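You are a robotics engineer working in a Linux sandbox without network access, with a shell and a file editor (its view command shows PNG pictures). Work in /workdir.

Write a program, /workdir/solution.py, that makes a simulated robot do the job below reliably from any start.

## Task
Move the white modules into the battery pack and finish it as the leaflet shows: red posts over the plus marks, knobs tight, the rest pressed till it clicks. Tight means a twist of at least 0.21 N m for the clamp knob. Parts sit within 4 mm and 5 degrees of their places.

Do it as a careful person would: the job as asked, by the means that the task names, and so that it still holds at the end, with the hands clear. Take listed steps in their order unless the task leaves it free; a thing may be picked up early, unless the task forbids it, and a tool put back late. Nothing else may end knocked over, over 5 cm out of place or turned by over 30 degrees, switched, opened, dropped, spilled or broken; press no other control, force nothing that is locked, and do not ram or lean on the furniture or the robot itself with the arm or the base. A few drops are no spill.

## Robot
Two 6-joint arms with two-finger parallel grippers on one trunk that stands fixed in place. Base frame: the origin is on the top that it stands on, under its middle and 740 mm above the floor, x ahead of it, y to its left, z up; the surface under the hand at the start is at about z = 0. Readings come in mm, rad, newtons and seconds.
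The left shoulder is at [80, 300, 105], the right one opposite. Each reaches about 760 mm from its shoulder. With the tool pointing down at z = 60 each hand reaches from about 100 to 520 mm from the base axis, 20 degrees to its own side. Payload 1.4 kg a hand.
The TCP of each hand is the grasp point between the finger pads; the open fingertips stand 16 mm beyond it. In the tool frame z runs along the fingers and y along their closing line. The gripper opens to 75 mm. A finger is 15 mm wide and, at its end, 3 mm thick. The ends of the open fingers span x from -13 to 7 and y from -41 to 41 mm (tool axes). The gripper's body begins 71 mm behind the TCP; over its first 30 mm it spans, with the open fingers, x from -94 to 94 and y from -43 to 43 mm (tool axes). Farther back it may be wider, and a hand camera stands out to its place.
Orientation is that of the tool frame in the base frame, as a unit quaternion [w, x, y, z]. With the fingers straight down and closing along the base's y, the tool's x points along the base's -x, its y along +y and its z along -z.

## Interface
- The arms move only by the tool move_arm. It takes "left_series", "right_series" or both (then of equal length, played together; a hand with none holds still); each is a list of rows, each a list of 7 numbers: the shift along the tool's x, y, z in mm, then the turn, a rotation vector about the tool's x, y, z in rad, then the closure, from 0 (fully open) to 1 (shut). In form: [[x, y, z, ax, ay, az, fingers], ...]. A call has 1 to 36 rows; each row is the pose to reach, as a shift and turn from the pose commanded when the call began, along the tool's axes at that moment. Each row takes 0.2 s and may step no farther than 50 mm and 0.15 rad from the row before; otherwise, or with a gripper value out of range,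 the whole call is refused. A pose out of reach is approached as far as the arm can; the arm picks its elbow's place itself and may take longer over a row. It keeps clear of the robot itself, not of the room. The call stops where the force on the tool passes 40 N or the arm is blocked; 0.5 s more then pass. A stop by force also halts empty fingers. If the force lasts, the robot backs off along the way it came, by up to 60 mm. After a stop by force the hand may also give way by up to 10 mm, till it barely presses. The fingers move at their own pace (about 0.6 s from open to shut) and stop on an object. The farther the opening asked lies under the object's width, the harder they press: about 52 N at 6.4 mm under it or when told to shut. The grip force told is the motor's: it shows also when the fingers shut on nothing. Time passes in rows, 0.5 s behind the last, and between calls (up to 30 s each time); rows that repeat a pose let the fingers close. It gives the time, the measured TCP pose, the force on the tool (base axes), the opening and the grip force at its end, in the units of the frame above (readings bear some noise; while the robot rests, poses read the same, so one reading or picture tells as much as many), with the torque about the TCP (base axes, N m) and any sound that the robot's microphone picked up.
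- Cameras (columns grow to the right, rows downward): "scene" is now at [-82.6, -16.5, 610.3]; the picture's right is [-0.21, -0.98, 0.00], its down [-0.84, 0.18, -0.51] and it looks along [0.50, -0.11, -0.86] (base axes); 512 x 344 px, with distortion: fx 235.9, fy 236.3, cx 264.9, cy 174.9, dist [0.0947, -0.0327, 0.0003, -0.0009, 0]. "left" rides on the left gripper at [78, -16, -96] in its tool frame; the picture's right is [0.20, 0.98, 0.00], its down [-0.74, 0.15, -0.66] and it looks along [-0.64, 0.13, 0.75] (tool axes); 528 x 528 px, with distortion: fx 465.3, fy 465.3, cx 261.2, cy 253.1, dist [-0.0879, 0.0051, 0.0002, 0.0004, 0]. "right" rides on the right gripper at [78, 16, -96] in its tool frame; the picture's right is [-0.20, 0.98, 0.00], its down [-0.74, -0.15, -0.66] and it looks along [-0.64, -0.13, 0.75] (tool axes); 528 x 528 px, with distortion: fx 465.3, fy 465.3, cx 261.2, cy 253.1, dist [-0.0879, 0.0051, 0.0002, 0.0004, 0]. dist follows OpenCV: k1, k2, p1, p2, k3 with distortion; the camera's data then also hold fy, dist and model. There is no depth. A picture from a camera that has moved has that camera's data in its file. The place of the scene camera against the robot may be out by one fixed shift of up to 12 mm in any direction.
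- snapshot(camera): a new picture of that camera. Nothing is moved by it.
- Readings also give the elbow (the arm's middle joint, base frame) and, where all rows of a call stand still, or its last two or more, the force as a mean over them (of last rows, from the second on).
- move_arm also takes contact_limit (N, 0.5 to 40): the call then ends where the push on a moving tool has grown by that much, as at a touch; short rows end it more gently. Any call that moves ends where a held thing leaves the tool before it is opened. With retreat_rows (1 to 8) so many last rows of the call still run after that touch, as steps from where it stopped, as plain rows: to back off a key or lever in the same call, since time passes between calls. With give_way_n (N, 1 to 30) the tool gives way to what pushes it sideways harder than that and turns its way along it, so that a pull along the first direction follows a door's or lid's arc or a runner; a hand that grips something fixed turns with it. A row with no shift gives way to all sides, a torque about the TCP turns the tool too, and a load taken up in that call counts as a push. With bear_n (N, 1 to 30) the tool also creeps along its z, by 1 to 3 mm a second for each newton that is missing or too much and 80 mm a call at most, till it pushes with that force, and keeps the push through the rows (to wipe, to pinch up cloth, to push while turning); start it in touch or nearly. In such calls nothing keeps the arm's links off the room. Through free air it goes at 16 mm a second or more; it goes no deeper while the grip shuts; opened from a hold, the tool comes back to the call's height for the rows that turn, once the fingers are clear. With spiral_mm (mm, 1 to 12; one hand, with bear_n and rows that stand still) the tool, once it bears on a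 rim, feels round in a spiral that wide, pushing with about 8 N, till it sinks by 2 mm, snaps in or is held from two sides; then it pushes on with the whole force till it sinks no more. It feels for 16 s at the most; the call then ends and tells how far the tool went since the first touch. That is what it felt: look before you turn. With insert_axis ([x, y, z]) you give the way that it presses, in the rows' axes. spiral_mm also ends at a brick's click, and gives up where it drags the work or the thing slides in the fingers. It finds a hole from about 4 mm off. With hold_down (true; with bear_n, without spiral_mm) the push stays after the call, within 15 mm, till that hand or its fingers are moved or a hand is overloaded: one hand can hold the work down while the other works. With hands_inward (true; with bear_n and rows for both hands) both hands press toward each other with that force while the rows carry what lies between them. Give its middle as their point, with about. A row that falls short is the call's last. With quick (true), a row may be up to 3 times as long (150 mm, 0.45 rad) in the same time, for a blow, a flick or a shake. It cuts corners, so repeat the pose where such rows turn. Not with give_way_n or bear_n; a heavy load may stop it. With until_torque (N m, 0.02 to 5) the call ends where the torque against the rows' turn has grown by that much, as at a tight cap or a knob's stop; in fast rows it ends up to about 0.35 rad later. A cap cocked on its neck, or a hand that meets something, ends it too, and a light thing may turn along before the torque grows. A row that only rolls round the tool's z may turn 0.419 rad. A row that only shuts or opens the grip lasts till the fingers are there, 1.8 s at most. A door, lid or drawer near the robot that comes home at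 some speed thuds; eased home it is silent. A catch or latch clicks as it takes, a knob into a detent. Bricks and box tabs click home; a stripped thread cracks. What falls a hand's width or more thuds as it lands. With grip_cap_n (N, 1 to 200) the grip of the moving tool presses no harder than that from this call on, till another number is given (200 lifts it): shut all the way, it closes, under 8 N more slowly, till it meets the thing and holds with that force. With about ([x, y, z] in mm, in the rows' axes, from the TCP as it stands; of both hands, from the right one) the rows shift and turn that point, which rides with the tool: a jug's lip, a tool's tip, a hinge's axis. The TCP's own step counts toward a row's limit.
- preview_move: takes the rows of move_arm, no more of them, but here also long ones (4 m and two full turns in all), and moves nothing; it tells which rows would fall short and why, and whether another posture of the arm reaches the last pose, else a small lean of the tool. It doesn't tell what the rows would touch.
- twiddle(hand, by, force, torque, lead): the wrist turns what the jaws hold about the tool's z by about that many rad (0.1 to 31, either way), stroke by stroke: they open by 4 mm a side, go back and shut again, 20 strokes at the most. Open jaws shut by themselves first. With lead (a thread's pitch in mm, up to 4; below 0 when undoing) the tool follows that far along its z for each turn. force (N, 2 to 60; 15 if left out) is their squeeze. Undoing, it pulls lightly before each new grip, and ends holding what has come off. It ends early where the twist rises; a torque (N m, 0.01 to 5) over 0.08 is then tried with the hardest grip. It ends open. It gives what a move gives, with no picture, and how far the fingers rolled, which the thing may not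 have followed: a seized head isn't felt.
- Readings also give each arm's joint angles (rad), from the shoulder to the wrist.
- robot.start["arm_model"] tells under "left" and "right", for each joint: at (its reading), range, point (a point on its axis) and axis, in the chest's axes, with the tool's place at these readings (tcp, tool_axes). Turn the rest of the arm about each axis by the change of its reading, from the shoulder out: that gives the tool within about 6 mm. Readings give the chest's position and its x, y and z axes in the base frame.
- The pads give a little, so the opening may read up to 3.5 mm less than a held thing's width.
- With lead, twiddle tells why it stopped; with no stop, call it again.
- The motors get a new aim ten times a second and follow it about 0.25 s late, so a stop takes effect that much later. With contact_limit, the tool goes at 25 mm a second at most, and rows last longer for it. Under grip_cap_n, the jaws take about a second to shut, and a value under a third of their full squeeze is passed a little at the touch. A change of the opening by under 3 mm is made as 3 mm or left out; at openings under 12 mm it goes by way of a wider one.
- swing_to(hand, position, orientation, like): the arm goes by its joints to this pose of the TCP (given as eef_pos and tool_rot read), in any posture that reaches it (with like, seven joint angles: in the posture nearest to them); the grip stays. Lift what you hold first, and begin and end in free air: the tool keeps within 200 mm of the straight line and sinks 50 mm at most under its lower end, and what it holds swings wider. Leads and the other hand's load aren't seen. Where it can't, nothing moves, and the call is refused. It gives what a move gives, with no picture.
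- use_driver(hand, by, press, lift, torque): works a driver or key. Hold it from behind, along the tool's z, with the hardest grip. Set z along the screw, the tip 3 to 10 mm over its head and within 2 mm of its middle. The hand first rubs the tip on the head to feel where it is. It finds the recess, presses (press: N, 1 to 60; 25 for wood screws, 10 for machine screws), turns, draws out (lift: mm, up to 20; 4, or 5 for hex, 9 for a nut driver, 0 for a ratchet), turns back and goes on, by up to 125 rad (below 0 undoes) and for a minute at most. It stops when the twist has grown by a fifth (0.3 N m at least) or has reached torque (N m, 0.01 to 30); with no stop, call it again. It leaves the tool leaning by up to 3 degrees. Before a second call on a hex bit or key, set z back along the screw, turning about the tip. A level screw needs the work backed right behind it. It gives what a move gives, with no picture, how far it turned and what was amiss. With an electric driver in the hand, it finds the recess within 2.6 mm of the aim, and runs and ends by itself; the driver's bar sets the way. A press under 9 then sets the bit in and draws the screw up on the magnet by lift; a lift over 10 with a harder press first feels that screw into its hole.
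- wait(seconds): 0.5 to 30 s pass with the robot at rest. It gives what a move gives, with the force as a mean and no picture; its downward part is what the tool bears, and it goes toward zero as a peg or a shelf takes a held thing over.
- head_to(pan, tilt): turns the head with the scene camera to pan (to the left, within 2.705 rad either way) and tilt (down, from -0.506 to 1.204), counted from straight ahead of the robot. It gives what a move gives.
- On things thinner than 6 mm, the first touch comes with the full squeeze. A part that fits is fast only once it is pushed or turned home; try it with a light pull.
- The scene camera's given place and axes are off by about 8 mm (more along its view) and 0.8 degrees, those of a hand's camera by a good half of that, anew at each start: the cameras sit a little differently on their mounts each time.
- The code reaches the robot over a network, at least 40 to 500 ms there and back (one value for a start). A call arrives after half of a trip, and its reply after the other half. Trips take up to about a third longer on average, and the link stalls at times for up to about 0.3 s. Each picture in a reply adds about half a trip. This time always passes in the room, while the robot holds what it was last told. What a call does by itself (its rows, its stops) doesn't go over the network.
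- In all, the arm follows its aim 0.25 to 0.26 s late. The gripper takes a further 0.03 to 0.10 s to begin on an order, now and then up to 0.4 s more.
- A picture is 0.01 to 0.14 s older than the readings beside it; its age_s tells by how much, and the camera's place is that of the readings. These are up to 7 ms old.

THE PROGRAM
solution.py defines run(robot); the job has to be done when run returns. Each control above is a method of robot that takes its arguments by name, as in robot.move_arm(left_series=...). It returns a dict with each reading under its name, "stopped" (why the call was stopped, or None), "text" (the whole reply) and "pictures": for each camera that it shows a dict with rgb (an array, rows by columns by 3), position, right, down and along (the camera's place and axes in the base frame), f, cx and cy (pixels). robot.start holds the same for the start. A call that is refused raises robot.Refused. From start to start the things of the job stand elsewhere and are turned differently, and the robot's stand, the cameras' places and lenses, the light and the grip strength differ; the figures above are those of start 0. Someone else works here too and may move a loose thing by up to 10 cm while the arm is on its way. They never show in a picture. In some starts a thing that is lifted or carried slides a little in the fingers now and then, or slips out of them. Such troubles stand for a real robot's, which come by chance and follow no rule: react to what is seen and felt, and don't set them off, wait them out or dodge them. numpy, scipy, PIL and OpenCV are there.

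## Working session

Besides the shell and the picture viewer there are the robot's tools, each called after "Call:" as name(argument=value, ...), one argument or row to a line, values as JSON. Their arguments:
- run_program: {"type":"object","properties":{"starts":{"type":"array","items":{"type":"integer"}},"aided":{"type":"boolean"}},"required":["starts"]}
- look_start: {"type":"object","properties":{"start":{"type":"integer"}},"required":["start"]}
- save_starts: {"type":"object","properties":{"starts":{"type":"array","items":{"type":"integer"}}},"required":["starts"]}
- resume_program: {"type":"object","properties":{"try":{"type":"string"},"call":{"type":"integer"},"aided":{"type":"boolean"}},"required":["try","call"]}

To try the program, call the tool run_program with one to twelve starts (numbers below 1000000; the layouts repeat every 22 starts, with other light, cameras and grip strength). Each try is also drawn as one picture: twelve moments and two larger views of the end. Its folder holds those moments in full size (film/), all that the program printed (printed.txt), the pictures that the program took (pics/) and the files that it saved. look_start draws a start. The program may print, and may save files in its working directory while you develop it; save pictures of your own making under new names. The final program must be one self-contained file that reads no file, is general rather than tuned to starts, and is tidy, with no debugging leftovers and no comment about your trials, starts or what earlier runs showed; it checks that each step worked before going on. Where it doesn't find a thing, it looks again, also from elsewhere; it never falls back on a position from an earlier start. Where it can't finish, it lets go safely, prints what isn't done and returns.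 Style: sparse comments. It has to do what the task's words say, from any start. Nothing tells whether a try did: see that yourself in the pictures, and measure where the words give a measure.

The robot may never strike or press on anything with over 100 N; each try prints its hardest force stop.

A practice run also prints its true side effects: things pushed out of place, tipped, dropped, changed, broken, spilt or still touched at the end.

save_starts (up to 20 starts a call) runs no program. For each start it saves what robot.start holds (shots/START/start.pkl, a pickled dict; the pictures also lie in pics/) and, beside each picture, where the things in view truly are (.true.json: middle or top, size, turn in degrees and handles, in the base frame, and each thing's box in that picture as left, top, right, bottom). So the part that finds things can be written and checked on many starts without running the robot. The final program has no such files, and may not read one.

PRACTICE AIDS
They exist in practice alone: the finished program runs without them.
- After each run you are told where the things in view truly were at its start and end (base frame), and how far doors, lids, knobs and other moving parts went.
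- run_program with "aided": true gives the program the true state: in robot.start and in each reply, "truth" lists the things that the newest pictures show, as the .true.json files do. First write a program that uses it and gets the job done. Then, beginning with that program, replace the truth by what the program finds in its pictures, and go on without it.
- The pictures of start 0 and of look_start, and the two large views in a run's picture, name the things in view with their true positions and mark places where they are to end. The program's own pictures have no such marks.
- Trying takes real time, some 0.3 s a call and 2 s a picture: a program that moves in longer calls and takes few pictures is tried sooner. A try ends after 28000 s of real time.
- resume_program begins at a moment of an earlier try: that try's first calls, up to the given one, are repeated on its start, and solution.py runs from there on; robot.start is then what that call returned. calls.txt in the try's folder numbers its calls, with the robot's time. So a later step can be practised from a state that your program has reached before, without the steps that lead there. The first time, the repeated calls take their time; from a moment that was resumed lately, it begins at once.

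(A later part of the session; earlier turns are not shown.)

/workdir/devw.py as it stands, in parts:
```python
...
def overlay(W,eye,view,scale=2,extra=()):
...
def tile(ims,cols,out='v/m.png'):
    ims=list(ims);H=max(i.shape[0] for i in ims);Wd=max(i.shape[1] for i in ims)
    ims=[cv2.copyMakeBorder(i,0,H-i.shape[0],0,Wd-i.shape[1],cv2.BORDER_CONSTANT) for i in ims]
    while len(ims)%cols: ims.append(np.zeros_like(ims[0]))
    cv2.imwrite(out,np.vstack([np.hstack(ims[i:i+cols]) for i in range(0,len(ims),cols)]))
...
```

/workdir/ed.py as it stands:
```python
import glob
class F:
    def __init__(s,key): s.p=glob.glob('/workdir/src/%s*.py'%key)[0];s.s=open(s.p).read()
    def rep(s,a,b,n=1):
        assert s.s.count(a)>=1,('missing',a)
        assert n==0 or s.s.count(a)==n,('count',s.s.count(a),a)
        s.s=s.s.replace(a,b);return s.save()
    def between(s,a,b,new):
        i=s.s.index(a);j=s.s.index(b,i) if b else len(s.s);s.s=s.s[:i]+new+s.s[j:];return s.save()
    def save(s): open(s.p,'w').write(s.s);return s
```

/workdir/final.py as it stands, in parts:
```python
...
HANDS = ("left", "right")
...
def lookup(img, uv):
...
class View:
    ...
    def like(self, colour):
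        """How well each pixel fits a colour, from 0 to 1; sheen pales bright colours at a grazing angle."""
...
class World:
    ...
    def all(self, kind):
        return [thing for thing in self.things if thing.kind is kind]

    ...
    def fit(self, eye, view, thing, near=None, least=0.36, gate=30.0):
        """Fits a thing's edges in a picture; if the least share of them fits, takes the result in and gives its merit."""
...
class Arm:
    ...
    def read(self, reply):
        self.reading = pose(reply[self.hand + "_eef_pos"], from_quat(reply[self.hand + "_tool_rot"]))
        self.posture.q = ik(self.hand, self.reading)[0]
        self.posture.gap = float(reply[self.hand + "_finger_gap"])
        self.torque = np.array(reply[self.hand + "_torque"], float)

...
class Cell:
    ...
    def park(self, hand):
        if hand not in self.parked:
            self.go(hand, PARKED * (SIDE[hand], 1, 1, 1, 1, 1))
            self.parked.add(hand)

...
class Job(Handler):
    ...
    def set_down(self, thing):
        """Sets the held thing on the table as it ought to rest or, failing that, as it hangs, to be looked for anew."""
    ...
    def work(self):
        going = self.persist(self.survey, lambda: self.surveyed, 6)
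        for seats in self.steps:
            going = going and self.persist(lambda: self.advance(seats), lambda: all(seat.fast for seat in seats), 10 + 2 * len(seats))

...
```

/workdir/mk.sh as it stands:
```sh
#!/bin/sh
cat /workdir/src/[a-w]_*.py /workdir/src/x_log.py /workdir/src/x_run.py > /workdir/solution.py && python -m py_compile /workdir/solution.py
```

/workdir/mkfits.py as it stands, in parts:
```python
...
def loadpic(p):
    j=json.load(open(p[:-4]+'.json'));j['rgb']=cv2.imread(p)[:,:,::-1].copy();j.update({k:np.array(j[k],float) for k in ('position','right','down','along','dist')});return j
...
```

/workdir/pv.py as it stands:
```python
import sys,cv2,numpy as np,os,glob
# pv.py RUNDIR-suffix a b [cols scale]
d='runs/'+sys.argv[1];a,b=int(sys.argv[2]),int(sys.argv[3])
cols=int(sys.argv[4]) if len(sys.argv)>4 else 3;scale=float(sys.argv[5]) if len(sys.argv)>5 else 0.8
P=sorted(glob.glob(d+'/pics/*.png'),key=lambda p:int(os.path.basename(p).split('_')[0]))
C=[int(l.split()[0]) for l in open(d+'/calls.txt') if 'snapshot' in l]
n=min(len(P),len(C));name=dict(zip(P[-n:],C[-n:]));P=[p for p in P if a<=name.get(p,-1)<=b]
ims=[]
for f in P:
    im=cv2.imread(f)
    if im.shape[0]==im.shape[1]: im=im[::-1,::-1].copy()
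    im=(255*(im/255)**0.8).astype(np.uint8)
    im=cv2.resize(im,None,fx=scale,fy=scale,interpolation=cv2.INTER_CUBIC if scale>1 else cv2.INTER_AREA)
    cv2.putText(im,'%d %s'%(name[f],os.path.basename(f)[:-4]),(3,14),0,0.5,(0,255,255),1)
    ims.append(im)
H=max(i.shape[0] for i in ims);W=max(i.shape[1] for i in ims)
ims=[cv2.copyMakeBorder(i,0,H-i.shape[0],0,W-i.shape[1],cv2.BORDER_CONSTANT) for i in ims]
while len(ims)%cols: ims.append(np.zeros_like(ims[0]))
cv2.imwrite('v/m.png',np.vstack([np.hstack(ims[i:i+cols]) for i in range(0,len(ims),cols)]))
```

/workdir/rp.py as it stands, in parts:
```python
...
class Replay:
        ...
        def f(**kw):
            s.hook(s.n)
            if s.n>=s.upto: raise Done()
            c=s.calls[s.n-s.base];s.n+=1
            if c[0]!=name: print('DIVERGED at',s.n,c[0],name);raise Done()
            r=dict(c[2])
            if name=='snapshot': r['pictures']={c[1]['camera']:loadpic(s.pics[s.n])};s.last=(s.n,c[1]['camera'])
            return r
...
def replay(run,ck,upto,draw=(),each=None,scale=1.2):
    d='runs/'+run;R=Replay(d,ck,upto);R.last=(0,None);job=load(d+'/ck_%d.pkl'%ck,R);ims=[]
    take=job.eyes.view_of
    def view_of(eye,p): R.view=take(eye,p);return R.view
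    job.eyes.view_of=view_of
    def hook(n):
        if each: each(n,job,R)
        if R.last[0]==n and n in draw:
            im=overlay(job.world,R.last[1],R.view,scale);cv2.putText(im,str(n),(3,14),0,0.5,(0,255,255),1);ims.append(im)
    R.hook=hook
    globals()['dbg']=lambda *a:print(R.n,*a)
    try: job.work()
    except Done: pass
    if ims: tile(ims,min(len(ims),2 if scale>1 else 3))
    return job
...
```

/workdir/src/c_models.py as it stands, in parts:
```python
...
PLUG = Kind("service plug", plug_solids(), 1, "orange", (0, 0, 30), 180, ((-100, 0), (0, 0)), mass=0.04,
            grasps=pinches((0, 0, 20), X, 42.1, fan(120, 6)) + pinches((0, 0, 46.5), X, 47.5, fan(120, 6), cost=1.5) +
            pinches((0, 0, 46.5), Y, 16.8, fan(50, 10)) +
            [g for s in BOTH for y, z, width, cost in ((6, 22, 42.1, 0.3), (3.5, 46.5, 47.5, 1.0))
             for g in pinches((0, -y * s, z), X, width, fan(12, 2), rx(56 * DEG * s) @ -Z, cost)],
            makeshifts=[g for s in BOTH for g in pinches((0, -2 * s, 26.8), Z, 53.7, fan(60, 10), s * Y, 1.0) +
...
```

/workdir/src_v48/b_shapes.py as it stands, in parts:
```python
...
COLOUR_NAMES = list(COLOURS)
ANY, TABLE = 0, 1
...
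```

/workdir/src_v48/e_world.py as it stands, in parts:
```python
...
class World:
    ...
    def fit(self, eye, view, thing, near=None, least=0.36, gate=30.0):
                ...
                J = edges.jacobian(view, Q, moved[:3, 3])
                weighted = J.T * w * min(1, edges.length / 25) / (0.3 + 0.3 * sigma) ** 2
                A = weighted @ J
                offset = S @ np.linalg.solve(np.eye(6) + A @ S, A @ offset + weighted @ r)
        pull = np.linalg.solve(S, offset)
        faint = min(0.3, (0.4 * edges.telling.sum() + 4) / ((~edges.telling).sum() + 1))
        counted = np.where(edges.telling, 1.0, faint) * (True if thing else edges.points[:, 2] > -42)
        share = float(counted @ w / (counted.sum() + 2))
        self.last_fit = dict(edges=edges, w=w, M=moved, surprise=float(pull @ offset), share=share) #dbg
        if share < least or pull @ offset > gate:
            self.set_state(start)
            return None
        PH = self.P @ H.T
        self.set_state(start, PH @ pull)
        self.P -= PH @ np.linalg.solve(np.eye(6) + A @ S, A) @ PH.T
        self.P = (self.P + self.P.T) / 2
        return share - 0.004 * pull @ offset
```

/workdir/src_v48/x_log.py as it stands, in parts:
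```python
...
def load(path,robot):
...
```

```bash
cd /workdir; sed -n 88,125p runs/052_start133/dbg.txt | cut -c1-220;  sed -n 262,275p runs/052_start133/dbg.txt | cut -c1-220; echo; sed -n 232,325p runs/052_start128/dbg.txt | cut -c1-200
```

```text
255 over [0.0 0.1 60.8 | -0.1 -0.1 0.0] down [0.2 0.8 -1.3 | 0.5 0.2 0.1] []
256 press 8 [ 362.4 -225.7   90. ] []
256 depth -0.9
260 ---
260 costs [1.4, 1.1]
260 pick cooling spacer right lean 30 gap 33 [ 501.1 -529.     5.9] 
267 at grasp [-0.5 -0.2 -0.9 | 0.1 -0.4 -0.2] gap 12.6 13.4
269 ---
269 put cooling spacer [ 0.  0. 10.] lean 31 [ 364.7 -159.4   10. ]
276 mouth [-1.6 -1.1 47.7 | -0.2 0.0 -0.2]
277 over [-0.2 -0.3 60.2 | 0.0 -0.0 0.0] down [0.9 2.1 -1.3 | 0.6 -0.0 -0.1] []
278 press 8 [ 359.8 -159.6   88.6] []
278 depth -0.7
282 sees True 0.43 [-9.5 -3.0 3.8 | -2.8 1.8 -0.8]
282 sits [3.1 -9.7 3.4 | -1.7 -3.3 -0.6]
282 NOT SEEN SEATED
284 sits [3.0 -9.8 4.7 | -3.7 -0.3 -0.6]
284 NOT SEEN SEATED
286 sits [1.9 -7.9 3.1 | -3.3 -2.9 0.9]
286 TROUBLE the cooling spacer does not sit in its place
286 ---
286 costs [1.4, 2.1]
286 pick cooling spacer right lean 30 gap 33 [ 501.6 -572.9    6. ] 
295 at grasp [0.7 -0.2 -0.8 | -0.0 0.2 0.1] gap 12.6 13.4
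297 ---
297 put cooling spacer [-132.    0.   10.] lean 30 [366.6 -27.4   9.7]
304 mouth [2.6 -0.4 45.3 | -0.0 -0.2 0.0]
306 over [1.7 0.1 60.0 | -0.0 0.1 -0.2] down [-2.4 0.9 -1.7 | 0.3 0.6 -0.1] []
307 press 8 [360.3 -28.2  87.7] []
307 depth -1.4
311 sees True 0.32 [-0.2 -0.1 -0.1 | -0.1 -0.1 0.0]
311 ---
311 costs [2.5]
311 pick cooling spacer right lean 7 gap 33 [ 356.8 -161.2   13.1] 
319 at grasp [0.3 0.5 1.3 | 0.1 -0.0 -0.2] gap 12.6 13.4
321 ---
321 put cooling spacer [ 0.  0. 10.] lean 10 [ 364.8 -159.4    9.9]
328 mouth [-0.3 -0.8 45.5 | -0.1 -0.1 -0.1]
697 load 0.49 [3.2 3.4 3.5 | -3.2 6.9 -5.1]
697 ---
697 put cell monitor None lean 41 [  90. -110.    0.]
703 over [-0.2 -1.2 5.1 | -0.4 -0.1 0.1] down [1.3 1.2 0.0 | 0.2 -0.5 0.1] []
706 ---
706 costs [0.0]
708 pick cell monitor right lean 0 gap 42 [  88.3 -109.5    0. ] 
711 sees False False [0.0 0.0 0.0 | 0.0 0.0 0.0]
711 TROUBLE the cell monitor is not where it was
712 ---
712 costs [14.3]
714 pick cell monitor left lean 18 gap 66 [  89.5 -106.6   10.3] 
724 at grasp [0.1 -0.5 0.1 | 0.3 -0.1 0.1] gap 55.5 56.4
726 ---

606 at grasp [-0.7 0.4 -1.2 | 0.1 -0.1 0.2] gap 19.1 19.8
608 ---
608 put busbar link [-66.   43.   70.5] lean 30 [355.4 -66.5  70.2]
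609 STOPPED stopped in row 13 (right hand): the held thing left the tool
610 TROUBLE stopped in row 13 (right hand): the held thing left the tool
612 ---
614 search ['busbar link'] [ 550. -520.    0.]
614 costs [24.4]
614 pick busbar link right lean 35 gap 44 [ 533.4 -667.5   18.1] MAKESHIFT [0. 0. 5.] 8
616 holes facing -0.48 light -0.92 0.15 sat 1.35 0.74 votes 0.48
616 holes facing -0.48 light -0.89 0.09 sat 1.32 0.81 votes 0.96
618 holes facing -0.41 light -1.00 0.07 sat 1.23 0.66 votes 1.37
618 holes facing -0.41 light -0.90 -0.21 sat 1.27 0.76 votes 1.78
621 at grasp [0.5 0.6 0.1 | -0.0 0.1 -0.1] gap 19.3 19.8
623 load 0.55 [-1.4 0.7 -0.8 | -2.0 -3.1 -2.0]
623 ---
623 put busbar link None lean 32 [210.  130.   18.1]
629 over [-0.3 0.7 -4.6 | -0.0 -0.0 0.2] down [-1.4 -0.9 -2.3 | -0.1 -0.6 -0.2] []
632 ---
632 costs [12.1]
634 pick busbar link left lean 42 gap 40 [210.9 131.4  18.1] MAKESHIFT [0. 0. 5.] 0
637 holes facing -0.41 light -0.79 0.31 sat 1.42 0.44 votes 2.19
637 holes facing -0.41 light -0.86 0.44 sat 1.39 0.34 votes 2.60
643 at grasp [-0.4 0.8 0.1 | -0.1 -0.1 0.2] gap 19.3 19.8
645 ---
645 LETDOWN 12.1 14.8
645 put busbar link None lean 48 [214.5 137.8  44. ]
653 helper 0.76 [-0.1 0.3 0.5 | -0.0 -0.3 -0.0]
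654 over [-4.8 1.0 -1.8 | 0.0 -0.0 0.1] down [0.3 0.8 0.3 | -0.2 -0.1 0.4] []
659 ---
659 costs [7.6]
659 pick busbar link left lean 50 gap 34 [214.1 136.3  44. ] 
669 TROUBLE the fingers do not get round the busbar link
670 ---
670 costs [8.9]
672 pick busbar link right lean 50 gap 40 [215.8 137.1  43.8] 
674 holes facing 0.94 light -0.80 -0.11 sat 0.12 0.89 votes 3.54
676 holes facing 0.96 light -0.88 -0.20 sat 0.11 0.88 votes 4.50
676 holes facing 0.96 light -0.91 -0.31 sat 0.20 0.82 votes 5.46
680 at grasp [-0.2 -0.1 -0.0 | 0.2 -0.2 0.1] gap 19.4 19.8
682 holes facing 0.99 light -1.95 -1.67 sat 0.15 0.56 votes 4.46
682 holes facing 0.99 light -0.93 -0.32 sat 0.14 0.84 votes 5.46
682 ---
682 put busbar link None lean 41 [180.  190.    0.1]
685 holes facing 0.99 light -0.50 -0.31 sat 0.05 0.51 votes 6.45
685 holes facing 0.99 light -0.02 0.34 sat 0.04 0.56 votes 7.44
687 holes facing 0.99 light -0.59 -0.40 sat 0.04 0.50 votes 8.43
687 holes facing 0.99 light -0.13 0.24 sat 0.04 0.57 votes 9.42
688 over [0.4 1.9 2.7 | 0.1 -0.2 -0.3] down [-0.7 2.1 -0.9 | 0.5 -0.0 -0.2] []
691 ---
691 costs [2.2]
691 pick busbar link right lean 30 gap 40 [179.6 187.8   0.1] 
694 holes facing 0.64 light -0.93 -0.19 sat 0.03 0.90 votes 10.06
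694 holes facing 0.64 light -0.64 0.01 sat 0.04 0.78 votes 10.70
696 holes facing 0.46 light -0.98 -0.34 sat 0.05 0.92 votes 11.16
696 holes facing 0.46 light -0.39 0.09 sat 0.04 0.68 votes 11.62
699 at grasp [0.9 0.2 1.6 | 0.1 -0.0 0.2] gap 19.3 19.8
701 holes facing 0.41 light -0.99 -0.36 sat 0.05 0.91 votes 12.03
701 holes facing 0.41 light -0.39 0.03 sat 0.03 0.59 votes 12.45
701 ---
701 LETDOWN 2.2 4.4
701 put busbar link None lean 30 [120.  -70.    0.1]
703 holes facing 0.41 light -0.76 -0.18 sat 0.03 0.95 votes 12.86
703 holes facing 0.41 light -0.46 -0.08 sat 0.01 0.57 votes 13.27
705 holes facing 0.41 light -0.73 -0.17 sat 0.03 0.97 votes 13.68
705 holes facing 0.41 light -0.48 -0.08 sat 0.01 0.59 votes 14.09
706 over [-0.2 -1.3 5.0 | -0.2 0.0 -0.1] down [-2.1 -2.9 -0.3 | -0.7 0.2 0.1] []
709 ---
709 costs [1.5]
709 pick busbar link right lean 10 gap 40 [119.6 -73.6   0.1] 
711 holes facing 0.79 light -0.68 0.03 sat 0.05 1.01 votes 14.88
711 holes facing 0.79 light -0.79 -0.11 sat 0.03 0.95 votes 15.67
713 holes facing 0.74 light -0.79 -0.07 sat 0.06 1.06 votes 16.41
713 holes facing 0.74 light -0.83 -0.24 sat 0.02 0.89 votes 17.15
717 at grasp [1.0 -0.5 0.6 | 0.0 0.1 -0.1] gap 19.3 19.8
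719 holes facing 0.70 light -0.76 -0.01 sat 0.07 1.10 votes 17.84
719 holes facing 0.70 light -0.75 -0.22 sat 0.03 0.81 votes 18.54
719 ---
719 put busbar link [-66.   43.   70.5] lean 10 [355.4 -65.3  70.2]
721 holes facing 0.70 light -0.77 -0.10 sat 0.06 1.00 votes 19.24
721 holes facing 0.70 light -0.55 -0.11 sat 0.03 0.68 votes 19.93
723 holes facing 0.70 light -0.74 -0.05 sat 0.06 1.00 votes 20.63
723 holes facing 0.70 light -0.55 -0.11 sat 0.02 0.69 votes 21.32
725 over [-0.5 0.5 14.0 | 0.2 0.2 0.1] down [-1.5 -0.2 2.7 | -0.4 0.0 -0.1] []
726 press 8 [355.4 -70.4  96.5] []
727 press 12 [355.3 -70.7  96.3] []
728 press 16 [355.2 -70.8  96. ] []
729 KEYS {'heard': 'snap'}
729 press 20 [354.  -71.5  94.6] ['snap']
733 ---
733 costs [1.2]
733 pick red cap right lean 36 gap 40 [ 565.2 -406.9    0.2] 
740 at grasp [-1.1 0.1 -0.3 | 0.3 -0.1 0.4] gap 18.5 20
742 ---
```

```bash
cd /workdir; cat ends.py; ls runs/052_start133/film
```

```text
import sys,cv2,glob,numpy as np
# the large end views of several runs
ims=[]
for d in sorted(glob.glob('runs/%s_*'%sys.argv[1])):
    im=cv2.imread(d+'/film.png');ims.append(im)
print(ims[0].shape)
00_0s.png
01_58s.png
02_105s.png
03_198s.png
04_320s.png
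05_495s.png
06_719s.png
07_890s.png
08_1099s.png
09_1429s.png
10_1764s.png
11_2108s.png
```

```bash
cd /workdir; python pv.py 052_start133 274 286 3 0.8
```

```text
(no output)
```

View /workdir/v/m.png

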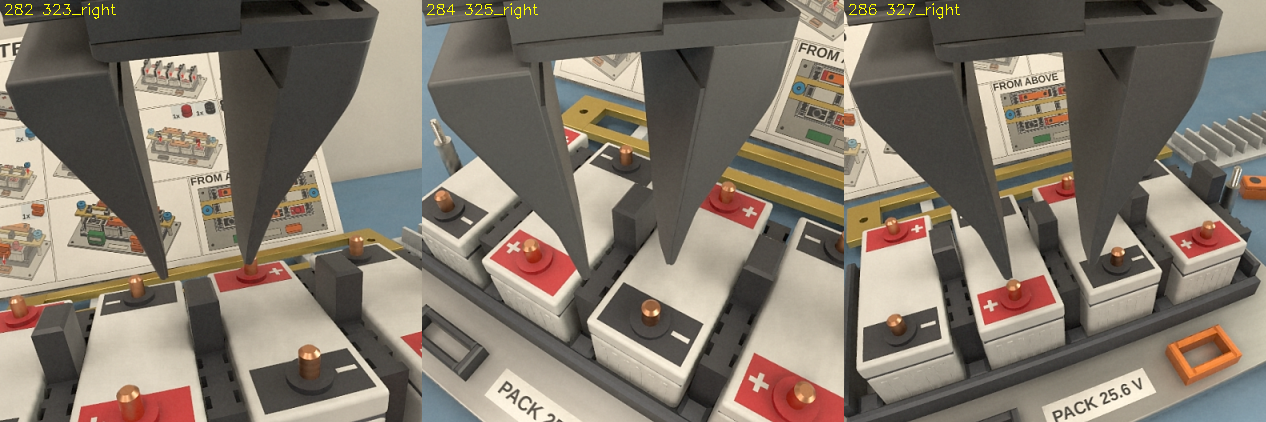

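```bash
cd /workdir; export OMP_NUM_THREADS=1 OPENBLAS_NUM_THREADS=1; grep -n "COLOURS" -A16 src/b_shapes.py src/c_models.py | head -40; cat > t103.py <<'E'
import sys
sys.argv=['x']
exec(open('rp.py').read())
import copy
for ck,upto in ((766,774),(775,782),(783,790)):
    snap={}
    def each(n,job,R):
        if n==upto-1 and 'w' not in snap: snap['w']=1
    d='runs/052_start131';R=Replay(d,ck,upto-1);R.last=(0,None);job=load(d+'/ck_%d.pkl'%ck,R);R.hook=lambda n:None
    globals()['dbg']=lambda *a:None
    try: job.work()
    except Done: pass
    view=job.eyes.view_of('left',loadpic(R.pics[upto]))
    w=job.world;t=w.all(PLUG)[0]
    im=overlay(w,'left',view,1.0)
    m=w.fit('left',view,t,least=0.0);f=w.last_fit;e=f['edges']
    print(upto,m,f['share'],f['surprise'],len(e),e.telling.sum())
    uv=e.uv
    for name,side in (('table',TABLE),('orange',COLOUR_NAMES.index('orange'))):
        P=np.vstack([(uv-3*e.normal)[e.left==side],(uv+3*e.normal)[e.right==side]])
        print(name,'hue',np.percentile(lookup(view.hue,P),[10,50,90]),'sat',np.percentile(lookup(view.sat,P),[10,50,90]),'light',np.exp(np.percentile(lookup(view.light,P),[10,50,90])),'sheen',np.median(lookup(view.sheen.astype(np.float32),P)),'like',np.percentile(lookup(view.like(name),P),[10,50,90]))
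    if upto==774: tile([im,overlay(w,'left',view,1.0),cv2.cvtColor((255*view.like('table')[::-1,::-1]).astype(np.uint8),8),cv2.cvtColor((255*view.like('orange')[::-1,::-1]).astype(np.uint8),8)],2)
E
timeout 500 python t103.py
```

```text
src/b_shapes.py:6:COLOURS = {
src/b_shapes.py-7-    "any": (0, 180, 0, 9, 0, 9),
src/b_shapes.py-8-    "table": (141, 10, 0.21, 0.46, 0.3, 1.7),
src/b_shapes.py-9-    "sky": (158, 8, 0.62, 2.5, 0.55, 2.0),
src/b_shapes.py-10-    "orange": (-41, 13, 0.55, 2.5, 0.4, 1.9),
src/b_shapes.py-11-    "red": (3, 10, 0.5, 2.5, 0.4, 1.6),
src/b_shapes.py-12-    "green": (-159, 17, 0.48, 2.5, 0.25, 1.4),
src/b_shapes.py-13-    "brass": (-78, 10, 0.38, 1.2, 0.45, 1.9),
src/b_shapes.py-14-    "copper": (-36, 14, 0.28, 1.0, 0.35, 1.9),
src/b_shapes.py-15-    "white": (0, 180, 0, 0.09, 0.65, 3.0),
src/b_shapes.py-16-    "paper": (0, 180, 0, 0.17, 0.9, 3.0),
src/b_shapes.py-17-    "steel": (0, 180, 0, 0.08, 0.65, 3.0),
src/b_shapes.py-18-    "shiny": (0, 180, 0, 0.18, 0.25, 3.0),
src/b_shapes.py-19-    "dark": (0, 180, 0, 0.17, 0.0, 0.75),
src/b_shapes.py-20-}
src/b_shapes.py:21:COLOUR_NAMES = list(COLOURS)
src/b_shapes.py-22-ANY, TABLE = 0, 1
src/b_shapes.py-23-METALS = [COLOUR_NAMES.index(name) for name in ("brass", "copper")]
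src/b_shapes.py:24:SHADE = np.array([{"dark": -1, "white": 1, "steel": 1}.get(name, 0) for name in COLOURS])
src/b_shapes.py-25-
src/b_shapes.py-26-
src/b_shapes.py-27-class Solid:
src/b_shapes.py-28-    def __init__(self, rings, colour, rims=True, ribs=True, edges=True, bulk=True):
src/b_shapes.py-29-        """rims, ribs: whether the creases along and across the rings show; bulk: whether things can run into it."""
src/b_shapes.py-30-        rings = np.asarray(rings, float)
src/b_shapes.py-31-        m, n = rings.shape[:2]
src/b_shapes.py-32-        self.corners = rings.reshape(-1, 3)
src/b_shapes.py-33-        self.colour, self.bulk = COLOUR_NAMES.index(colour), bulk
src/b_shapes.py-34-        k = np.arange(n)
src/b_shapes.py-35-        nxt = (k + 1) % n
src/b_shapes.py-36-        sides = np.cross(rings[1:, nxt] - rings[:-1], rings[1:] - rings[:-1, nxt]).reshape(-1, 3)
src/b_shapes.py-37-        ends = [np.cross(r, r[nxt]).sum(0) for r in (rings[0], rings[-1])]
src/b_shapes.py-38-        normals = np.vstack([sides, ends])
src/b_shapes.py-39-        normals /= np.linalg.norm(normals, axis=1, keepdims=True)
src/b_shapes.py-40-        on = np.vstack([rings[:-1].reshape(-1, 3), rings[0, 0], rings[-1, 0]])
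774 0.20134511163176583 0.21120395168362924 2.4647100129658535 161 126
table hue [  2.48 131.37 154.36] sat [0.   0.05 0.2 ] light [0.31 1.59 1.63] sheen 0.3927127 like [0.   0.29 0.97]
orange hue [-43.28 -32.98 139.44] sat [0.   0.59 1.01] light [0.5  0.67 1.63] sheen 0.0 like [0. 1. 1.]
782 0.2837555290401672 0.2969248191375265 3.2923225243398266 150 117
table hue [ 40.3  138.49 143.3 ] sat [0.11 0.14 0.18] light [0.27 1.39 1.57] sheen 0.114236936 like [0.   0.87 1.  ]
orange hue [-44.2  -33.65 141.25] sat [0.04 0.51 0.89] light [0.47 0.99 1.57] sheen 0.094416365 like [0.   0.99 1.  ]
790 0.23832234261434096 0.24705316925494594 2.182706660151244 161 126
table hue [ -7.24 140.91 149.63] sat [0.   0.13 0.26] light [0.34 1.5  1.61] sheen 0.37186044 like [0.   0.34 1.  ]
orange hue [-39.32 -33.44 144.69] sat [0.   0.61 1.07] light [0.48 0.61 1.59] sheen 0.0 like [0. 1. 1.]
```

View /workdir/v/m.png

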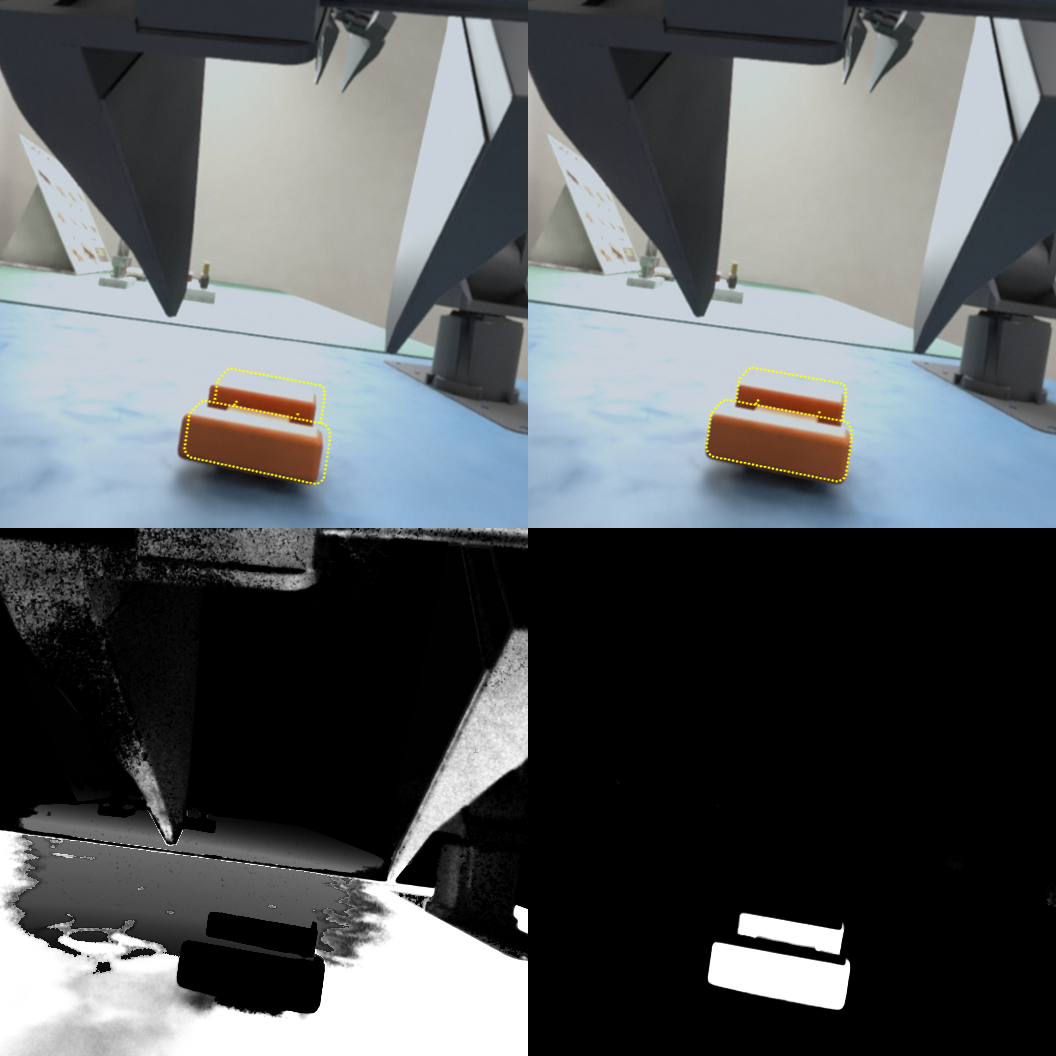

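```bash
cd /workdir; cat src/h_plan.py
```

```text
# Planning: room for the arm, paths, and the grasps and stopovers that bring a part to its place.

ROOMY, HEADROOM, LEAST_MARGIN = 15.0, 88.0, 0.04
TUCKS = [(-0.12, 1.82, 1.1, 0), (-0.1, 1.65, 1.23, 0), (-0.2, 1.55, 1.3, 0), (-0.35, 1.55, 1.25, 0)]


class Stop:
    """A place for a part; mouth is the height over it at which the part meets the rim of what takes it."""

    def __init__(self, where, turn=0.0, mouth=0.0, base=None, seat=None, cost=0.0):
        self.where, self.turn, self.mouth, self.base, self.seat, self.cost = where, turn, mouth, base, seat, cost

    def pose(self, rise=0.0):
        return shifted(self.where() @ flat(0, 0, self.turn), (0, 0, rise))


Route = collections.namedtuple("Route", "cost hand grasp stop tools")


def berth(hand, q, gaps):
    """How far hand and wrist, at these readings, stay outside the room that the robot keeps clear about itself."""
    frames, column = chain(hand, q), arm_foot(hand) * (1, -1, 1)
    tools, shoulder = frames[-1], frames[1]
    fingers = np.vstack([FINGER_BALLS * (1, s, 1, 1) for s in BOTH])
    balls = np.vstack([fingers, HAND_BALLS * (1, SIDE[hand], 1, 1)])
    P = np.einsum("nij,kj->nki", tools[:, :3, :3], balls[:, :3]) + tools[:, None, :3, 3]
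    P[:, :len(fingers)] += np.sign(fingers[:, 1:2]) * (np.reshape(gaps, (-1, 1)) / 2 * tools[:, :3, 1])[:, None]
    least = np.min([np.linalg.norm(F[:, :2, 3] - column[:2], axis=1) for F in frames[3:5]], axis=0) - PARKED_RADIUS - WRIST_RADIUS
    block = (frames[3] @ (*WRIST_BLOCK[:3], 1))[:, None, :3]
    for points, radii, rods in ((P, balls[:, 3], [MAST, *FIXED_RODS, (column + 80 * Z, column + 370 * Z, PARKED_RADIUS)]),
                                ((P - shoulder[:, None, :3, 3]) @ shoulder[:, :3, :3], balls[:, 3], SHOULDER_RODS),
                                (block, WRIST_BLOCK[3], [MAST])):
        for a, b, radius in rods:
            along = np.subtract(b, a)
            off = points - a - np.clip((points - a) @ along / (along @ along), 0, 1)[..., None] * along
            least = np.minimum(least, (np.linalg.norm(off, axis=-1) - radii).min(1) - radius)
    return least


def turns_of(kind):
    return np.arange(0, 2 * math.pi - 0.01, kind.period if kind.period > 1 else math.pi / 6)


class Planner:
    def __init__(self, world, ground):
        self.world, self.ground = world, ground
        self.failures = []

    def margin(self, hand, T):
        return self.world.rough_joints(hand, T)[1]

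    def easiest(self, hand, tools):
        """The first of these poses that is well within reach and clear of the robot, or else the best of them."""
        q, margins = self.world.rough_joints(hand, np.array(tools))
        return tools[np.minimum(np.minimum(margins / 0.12, (berth(hand, q, self.world.arms[hand].gap) - 4) / 12), 1).argmax()]

    def obstacles(self, hand=None, without=None):
        found = [(t.shape, t.T) for t in self.world.things if not t.hand and t is not without] + [(TRUNK, np.eye(4))]
        for other in HANDS if hand else ():
            if other != hand:
                arm = self.world.arms[other]
                frames = self.world.links(other, arm.q)
                found += [(LINKS[0], frames[0])] + list(zip(BERTHS, frames))[1:]
                found += [(arm.held.shape, self.world.where(arm.held))] if arm.held else []
        return found

    @staticmethod
    def room_for(shape, T, obstacles, most=ROOMY):
        return min([most] + [gap_between(shape, T, other, at, most) for other, at in obstacles])

    @staticmethod
    def hand_parts(T, gap, held):
        return [(fingers_shape(round(gap)), T, 0), (CASING, T, 2)] + ([(held.shape, T @ held.T, 0)] if held else [])

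    def lowest(self, T, gap, held):
        return min(apply(at, shape.hull)[:, 2].min() - extra for shape, at, extra in self.hand_parts(T, gap, held))

    def room(self, hand, T, gap, obstacles, held=None, most=ROOMY):
        """The least distance of arm, hand and load from the table and the obstacles; the bulkier parts need more."""
        q = self.world.rough_joints(hand, T)[0]
        frames = self.world.links(hand, q)
        least = min(most, self.lowest(T, gap, held), berth(hand, q[None], gap)[0] - 3)
        for shape, at, extra in self.hand_parts(T, gap, held):
            least = self.room_for(shape, at, obstacles, least + 2.5 * extra) - 2.5 * extra
        if held:
            least = self.room_for(held.shape, T @ held.T, list(zip(LINKS, frames))[:2], least)
        for shape, at in list(zip(LINKS, frames))[2:]:
            least = min(least, apply(at, shape.hull)[:, 2].min() - 8, self.room_for(shape, at, obstacles, least + 8) - 8)
        return least

    def opening(self, hand, T, width, obstacles):
        """The gap to open to at a grasp, and the room that is then left on the fingers' tighter side."""
        best = (-np.inf, FULL_GAP)
        for gap in np.minimum(width + np.array([20, 14, 10, 7]), FULL_GAP):
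            fingers, inside = fingers_shape(round(gap)), (gap - width) / 2
            if inside > best[0]:
                above = apply(T, fingers.hull)[:, 2].min() + 4
                best = max(best, (min(self.room_for(fingers, T, obstacles, 8), above, inside), float(gap)))
        return best[1], min(best[0], self.room(hand, T, best[1], obstacles, most=8))

    def clear_rise(self, thing, T):
        obstacles = self.obstacles(without=thing)
        rises = (h for h in range(20, 120, 8) if self.room_for(thing.shape, shifted(T, (0, 0, h)), obstacles) > 7)
        return next(rises, 120)

    def raised(self, hand, q, height):
        """A posture with the tool at that height: straight up as far as that goes, then by the shoulder."""
        T = fk(hand, q)
        for z in np.arange(T[2, 3] + 10, height + 5, 10):
            higher, margin = ik(hand, shifted(T, (0, 0, z - T[2, 3])))
            if margin < 0.08:
                break
            q = higher
        while fk(hand, q)[2, 3] < height - 6 and q[1] > -1.2:
            q = q - (0, 0.02, 0, 0, 0, 0)
        return q

    def detours(self, hand, start, goal):
        """Postures to go by, the plainest first."""
        low = max(fk(hand, q)[2, 3] for q in (start, goal))
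        yield []
        ups = [[self.raised(hand, q, low + h) for q in (start, goal)] for h in (0, 25, 55, 90, 140, 200)]
        yield from ups[:4]
        for up, tuck in zip(ups[1:], TUCKS):
            tucked = [np.array([q[0], *tuck, q[5]]) for q in (start, goal)]
            yield from ([up[0], *between, up[1]] for between in ([np.mean(tucked, 0)], tucked[:1], tucked[1:], tucked))
        yield from ups[4:] + [tucked]
        rng = self.world.rng
        for _ in range(150):
            ends = [((start, goal), *ups)[k][side] for side, k in enumerate(rng.integers(0, 4, 2))]
            between = np.clip(ends + rng.normal(size=(2, 6)) * (0.5, 0.3, 0.4, 0.4, 0.3, 0.6), Q_LOW + 0.45, Q_HIGH - 0.1)
            yield [ends[0], *between[rng.random(2) < 0.65], ends[1]]

    def path(self, hand, goal):
        """Rows of joint readings from here to the readings goal: high enough for what may have been moved, low with a load."""
        arm, obstacles = self.world.arms[hand], self.obstacles(hand)

        def survey(q):
            T = self.world.arm_pose(hand, q, arm.way)
            return self.room(hand, T, arm.gap, obstacles, arm.held), self.lowest(T, arm.gap, arm.held), T[:3, 3]

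        rooms, heights, ends = map(np.array, zip(survey(arm.q), survey(goal)))
        best = (np.inf, None)
        for count, between in enumerate(self.detours(hand, arm.q, goal)):
            rows, lack = rows_through(hand, [arm.q, *between, goal]), 0.0
            for q in rows[:-1]:
                room, height, at = survey(q)
                far = np.linalg.norm(ends - at, axis=1)
                lack = max(lack, min(ROOMY - 1, *(rooms - 2 + 0.2 * far)) - room, 0.2 * (min(HEADROOM, *(heights - 6 + 0.6 * far)) - height))
                lack = max(lack, 0.06 * (height - max(160, *heights)) * bool(arm.held))
                lack = lack if room > min(7, *(rooms - 2 + 0.05 * far)) else np.inf
                if lack >= best[0]:
                    break
            best = min(best, (lack, rows), key=lambda option: option[0])
            if best[0] <= 0.2 * max(count - 16, 0):
                return best[1]
        raise NoWay(f"no free way for the {hand} arm")

    def spots(self, thing, most):
        """Free places on the table, the roomiest first."""
        size = np.sort(thing.shape.high - thing.shape.low)[1] / 2
        room = self.ground.room(self.obstacles(without=thing))
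        cells = self.ground.points
        usable = (room > size + 14) & (cells[..., 0] > 70) & (cells[..., 0] < 540) & (np.abs(cells[..., 1]) < 560)
        merit = np.where(usable, np.minimum(room - size, 70) - 0.12 * np.abs(cells[..., 1]), -np.inf)
        found = []
        while len(found) < most and np.isfinite(merit.max()):
            found.append(cells[np.unravel_index(merit.argmax(), merit.shape)])
            merit[np.linalg.norm(cells - found[-1], axis=-1) < 65] = -np.inf
        return found

    def table_stops(self, thing, ways=None):
        """Places on the table for these rests and costs; else for the part as it is laid out or, less safely, otherwise."""
        laid_out, *standing = thing.kind.rests
        ways = ways or [(laid_out, 0.0)] + [(T, 1.5 if thing.kind is PLUG else 2.5) for T in standing] + \
            [(T, 2.0) for T in thing.kind.falls * thing.fallen]
        return [Stop(lambda T=flat(*spot[:2], yaw) @ rest: T, cost=cost) for spot in self.spots(thing, 32 if len(ways) < 3 else 16)
                for rest, cost in ways for yaw in np.arange(12) * math.pi / 6]

    def costs(self, tools, grasps, rises, margins):
        """For each pose of a part, hand and grasp: how awkward it is, by the arm's limits, the tool's lean and what has failed."""
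        lean, slack = np.arccos(np.clip(-tools[..., 2, 2], -1, 1)), margins <= LEAST_MARGIN
        lowest = np.minimum((tools[..., 2, :3] @ CASING.hull.T).min(-1) - 3, (tools[..., 2, :3] @ fingers_shape(40).hull.T).min(-1))
        base = np.where((lean < 1.12 + 0.06 * slack) & (lowest + tools[..., 2, 3] > 0.5), 1.5 * lean ** 2 + [g.cost for g in grasps], np.inf)
        above = tools.copy()
        above[..., 2, 3] += np.array(rises)[:, None]
        gaps, costs = np.broadcast_to([g.span + 10 for g in grasps], lean.shape), []
        for hand in HANDS:
            q, margin = self.world.rough_joints(hand, tools)
            margin = np.minimum(margin, self.margin(hand, above) + 0.02)
            cost = np.where(margin > margins, base + 30 * np.maximum(0.3 - margin, 0) ** 2 + 60 * np.maximum(0.085 - margin, 0), np.inf)
            near = np.isfinite(cost) & (tools[..., 0, 3] < 380)
            if near.any():
                clear = berth(hand, q[near], gaps[near])
                cost[near] += np.where(clear > 4, np.maximum(22 - clear, 0) ** 2 / 90, np.inf)
            for T in (T for by, T in self.failures if by == hand):
                turn = np.arccos(np.clip((np.sum(tools[..., :3, :3] * T[:3, :3], axis=(-1, -2)) - 1) / 2, -1, 1))
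                cost += 2.5 * np.exp(-turn / 0.3 - np.sum((tools[..., :3, 3] - T[:3, 3]) ** 2, axis=-1) / 50 ** 2)
            costs.append(cost)
        return np.stack(costs, 1)

    def possible(self, thing, grasps):
        """Yields hand and grasp wherever there is reach and room to take a part as it lies, the handiest first."""
        tools = np.array([thing.T @ g.entry for g in grasps]).reshape(1, -1, 4, 4)
        cost, obstacles = self.costs(tools, grasps, [12], LEAST_MARGIN)[0], self.obstacles(without=thing)
        for k in np.argsort(cost, axis=None)[:min(np.isfinite(cost).sum(), 400)]:
            hand, grasp = HANDS[k // len(grasps)], grasps[k % len(grasps)]
            if self.opening(hand, thing.T @ grasp.entry, grasp.span, obstacles)[1] > 0.8:
                yield hand, grasp

    def makeshifts(self, thing, most=30):
        """Grasps off the middle or askew by which a part that lies badly can be taken at all."""
        grasps = [Grasp(g.T, g.width, g.cost + 1 + (skew / 0.2) ** 2, skew, thing.T[2, :3])
                  for g in thing.kind.grasps + thing.kind.makeshifts + thing.kind.rightings * thing.fallen for skew in fan(0.42, 0.14)]
        return [grasp for _, grasp in itertools.islice(self.possible(thing, grasps), most)]

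    def drag(self, thing):
        """Hand, grasp and shift by which a part that is out of reach can be drawn nearer, by its far edge or a handle."""
        if min(np.linalg.norm(thing.T[:3, 3] - arm_foot(hand)) for hand in HANDS) < 400:
            return None
        up, obstacles = thing.T[2, :3], self.obstacles(without=thing)
        grasps = [Grasp(shifted(g.T, -up * abs(tilt) * g.width / 7), g.width, g.cost + (tilt / 0.25) ** 2, tilt, np.cross(g.T[:3, 1], up), 12)
                  for g in thing.kind.makeshifts if g.T[:3, 2] @ up < -0.75 for tilt in fan(0.6, 0.1)] + thing.kind.handles
        spare = min(10, self.room_for(thing.shape, thing.T, obstacles))
        for hand, grasp in self.possible(thing, grasps):
            T, inward = thing.T @ grasp.entry, unit((arm_foot(hand) - thing.T[:3, 3]) * (1, 1, 0))
            shifts = [np.zeros(3)]
            for turn in (0, 0.4, -0.4, 0.8, -0.8):
                for shift in np.arange(10, 121, 10)[:, None] * (rz(turn) @ inward):
                    if (self.room_for(thing.shape, shifted(thing.T, shift), obstacles) < spare
                            or self.margin(hand, shifted(T, shift)) < LEAST_MARGIN
                            or self.room(hand, shifted(T, shift), grasp.span + 7, obstacles) < 0.8):
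                        break
                    shifts.append(shift)
            shift = max(shifts, key=inward.dot)
            if shift @ inward > 25:
                return hand, grasp, shift
        return None

    def route(self, thing, goals, stopovers=()):
        """The cheapest way to one of the goals, if any: hand, grasp and stop of its first leg, and the tools' poses on all of it."""
        best = self.search(thing, goals, [])
        if best is None or best.cost > 4:
            stopovers = list(stopovers) + self.table_stops(thing)
            best = self.search(thing, goals, stopovers)
            if not thing.hand and (best is None or best.cost > 6):
                best = self.search(thing, goals, stopovers, self.makeshifts(thing)) or best
        return best

    def search(self, thing, goals, stopovers, makeshifts=()):
        grasps = thing.kind.grasps + thing.kind.rightings * thing.fallen
        plain, ends = len(grasps), slice(1, 1 + len(goals))
        grasps += [Grasp(inv(thing.T), thing.width)] if thing.hand else makeshifts
        stops = [None] + goals + stopovers
        poses = [self.world.where(thing)] + [stop.pose() for stop in stops[1:]]
        tools = np.array(poses)[:, None] @ np.array([g.T for g in grasps])
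        tools[0] = poses[0] @ np.array([g.entry for g in grasps])
        rises = [12] + [self.clear_rise(thing, goals[0].pose())] * len(goals) + [25 + stop.mouth for stop in stopovers]
        margins = np.full(tools.shape[:2], 0.085)
        margins[0] = margins[:, plain:] = LEAST_MARGIN
        puts = self.costs(tools, grasps, rises, margins)
        if thing.kind is KNOB:
            for k, hand in enumerate(HANDS):
                puts[ends, k] += 25 * (1 + tools[ends, :, 2, 2]).clip(0) ** 0.5 + (ik(hand, tools[ends])[0][..., 5] + 1.6).clip(0)
        picks = puts.copy()
        if thing.kind in (MONITOR, PLUG) and goals[0].seat:
            puts[ends] += 15 * (1 + tools[ends, None, :, 2, 2])
        picks[1:, :, plain:] = np.inf
        puts[1:] += np.array([stop.cost for stop in stops[1:]])[:, None, None]
        if thing.hand:
            puts[ends, :, -1] += 5 * thing.setbacks ** 2
            picks[0] = np.inf
            picks[0, HANDS.index(thing.hand), -1] = 0
        else:
            puts[[bool(stop and stop.base) for stop in stops], :, plain:] = np.inf
        picks, puts = picks.reshape(len(stops), -1), puts.reshape(len(stops), -1)
        obstacles, checked = self.obstacles(without=thing), {(0, picks[0].argmin())} if thing.hand else set()
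        for _ in range(900):
            total, legs = cheapest(picks, puts, len(goals))
            if not np.isfinite(total):
                return None
            touched = {(node, label) for start, label, stop in legs for node in (start, stop)}
            if checked.issuperset(touched):
                _, label, stop = legs[0]
                ahead = [(HANDS[label // len(grasps)], tools[node, label % len(grasps)]) for node, label in touched if node]
                return Route(total, HANDS[label // len(grasps)], grasps[label % len(grasps)], stops[stop], ahead)
            for node, label in touched - checked:
                checked.add((node, label))
                hand, k = HANDS[label // len(grasps)], label % len(grasps)
                room = self.opening(hand, tools[node, k], grasps[k].width if node else grasps[k].span, obstacles)[1]
                more = 0.15 * max(6 - room, 0) if room > (-0.5 if thing.hand and k == plain else 0.8) else np.inf
                if node > len(goals) and not stops[node].base:
                    more += 2 * (room < 3)
                    if self.room_for(thing.shape, poses[node], obstacles) < 12:
                        puts[node] = np.inf
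                picks[node, label] += more
                puts[node, label] += more
        return None

    def view_pose(self, hand, target, distance, aside=0.0):
        """A free pose of the tool from which its camera sees a point, from about that far and that far round."""
        other = next(name for name in HANDS if name != hand)
        screens = [(TRUNK, np.eye(4)), (CASING, self.world.tool(other))] + list(zip(LINKS, chain(other, self.world.arms[other].q)))
        arm, mount, obstacles = self.world.arms[hand], self.world.mount(hand), self.obstacles(hand)
        bearing = math.atan2(*(target - arm_foot(hand))[1::-1])
        eye, sight = mount[:3, 3], mount[:3, :3] @ unit((0, -0.2, 1))
        grid = np.meshgrid(fan(3.0, 0.3), fan(0.75, 0.15), fan(0.6, 0.3), (0.7, 0.85, 1, 1.2, 1.5))
        turn, lean, tilt, farther = (values.ravel() for values in grid)
        tools = np.tile(np.eye(4), (len(turn), 1, 1))
        tools[:, :3, :3] = Rotation.from_euler("ZYX", np.column_stack([bearing + turn, math.pi - lean, tilt])).as_matrix()
        tools[:, :3, 3] = target - np.einsum("nij,nj->ni", tools[:, :3, :3], eye + sight * distance * farther[:, None])
        q, margins = self.world.rough_joints(hand, tools)
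        costs = np.abs(turn - aside) + 1.5 * np.abs(lean + 0.3) + 3 * np.abs(farther - 1) + 2 * np.abs(tilt)
        usable = np.flatnonzero((margins > 0.1) & (q[:, 0] * SIDE[hand] > -1.75) & (tools[:, 2, 3] > HEADROOM + 30))
        for k in usable[np.argsort(costs[usable])][:300]:
            line = np.linspace(apply(tools[k], eye), target, 20)[:-1]
            own = list(zip(LINKS, chain(hand, q[k])))[:2]
            if all(shape.distance(apply(inv(at), line), 15) > 8 for shape, at in screens + own) and \
                    self.room(hand, tools[k], arm.gap, obstacles, arm.held, 30) > 25:
                return tools[k]
        return None


def cheapest(picks, puts, goals, stopover=3.0):
    """The cheapest chain of at most four legs from node 0 to one of the next nodes: its cost and (start, label, stop) of each."""
    labels = np.arange(picks.shape[1])
    to = puts[1:1 + goals].argmin(0) + 1
    values, steps = [puts[to, labels]], [(to, None)]
    for _ in range(3 * (len(picks) > 1 + goals)):
        onward = picks + values[-1]
        onward[:1 + goals] = np.inf
        through = puts + onward.min(1)[:, None] + stopover
        to = through.argmin(0)
        values.append(through[to, labels])
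        steps.append((to, onward.argmin(1)))
    totals = picks[0] + np.array(values)
    depth, label = np.unravel_index(totals.argmin(), totals.shape)
    legs, start = [], 0
    for to, following in steps[depth::-1]:
        legs.append((start, label, to[label]))
        start, label = to[label], None if following is None else following[to[label]]
    return float(totals.min()), legs


def rows_through(hand, postures):
    """Joint readings, row by row, along straight lines between postures, slowing down at each."""
    rows = []
    for a, b in zip(postures, postures[1:]):
        poses = [fk(hand, a + s * (b - a)) for s in np.linspace(0, 1, 6)]
        length = sum(max(np.linalg.norm(B[:3, 3] - A[:3, 3]) / 36, angle_between(A, B) / 0.11) for A, B in zip(poses, poses[1:]))
        count = math.ceil(length) + 3
        speed = np.minimum(np.minimum(np.arange(count) + 1, count - np.arange(count) - 0.5), 3)
        rows += [a + s * (b - a) for s in np.cumsum(speed) / speed.sum()] if length > 0.01 else []
    return rows or [postures[-1]]
```

```bash
cd /workdir; cp -r src src_v52; python - <<'E'
from ed import F
F('k').rep('''        for action in (self.recover, lambda: self.held and self.set_down(self.held), *(functools.partial(self.park, hand) for hand in HANDS)):
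''','''        for action in (self.recover, lambda: self.held and self.set_down(self.held), lambda: self.park("left"),
                       lambda: self.park("right"), lambda: self.robot.head_to(pan=0.0, tilt=1.0)):
''')
E
./mk.sh
```

```text
(no output)
```

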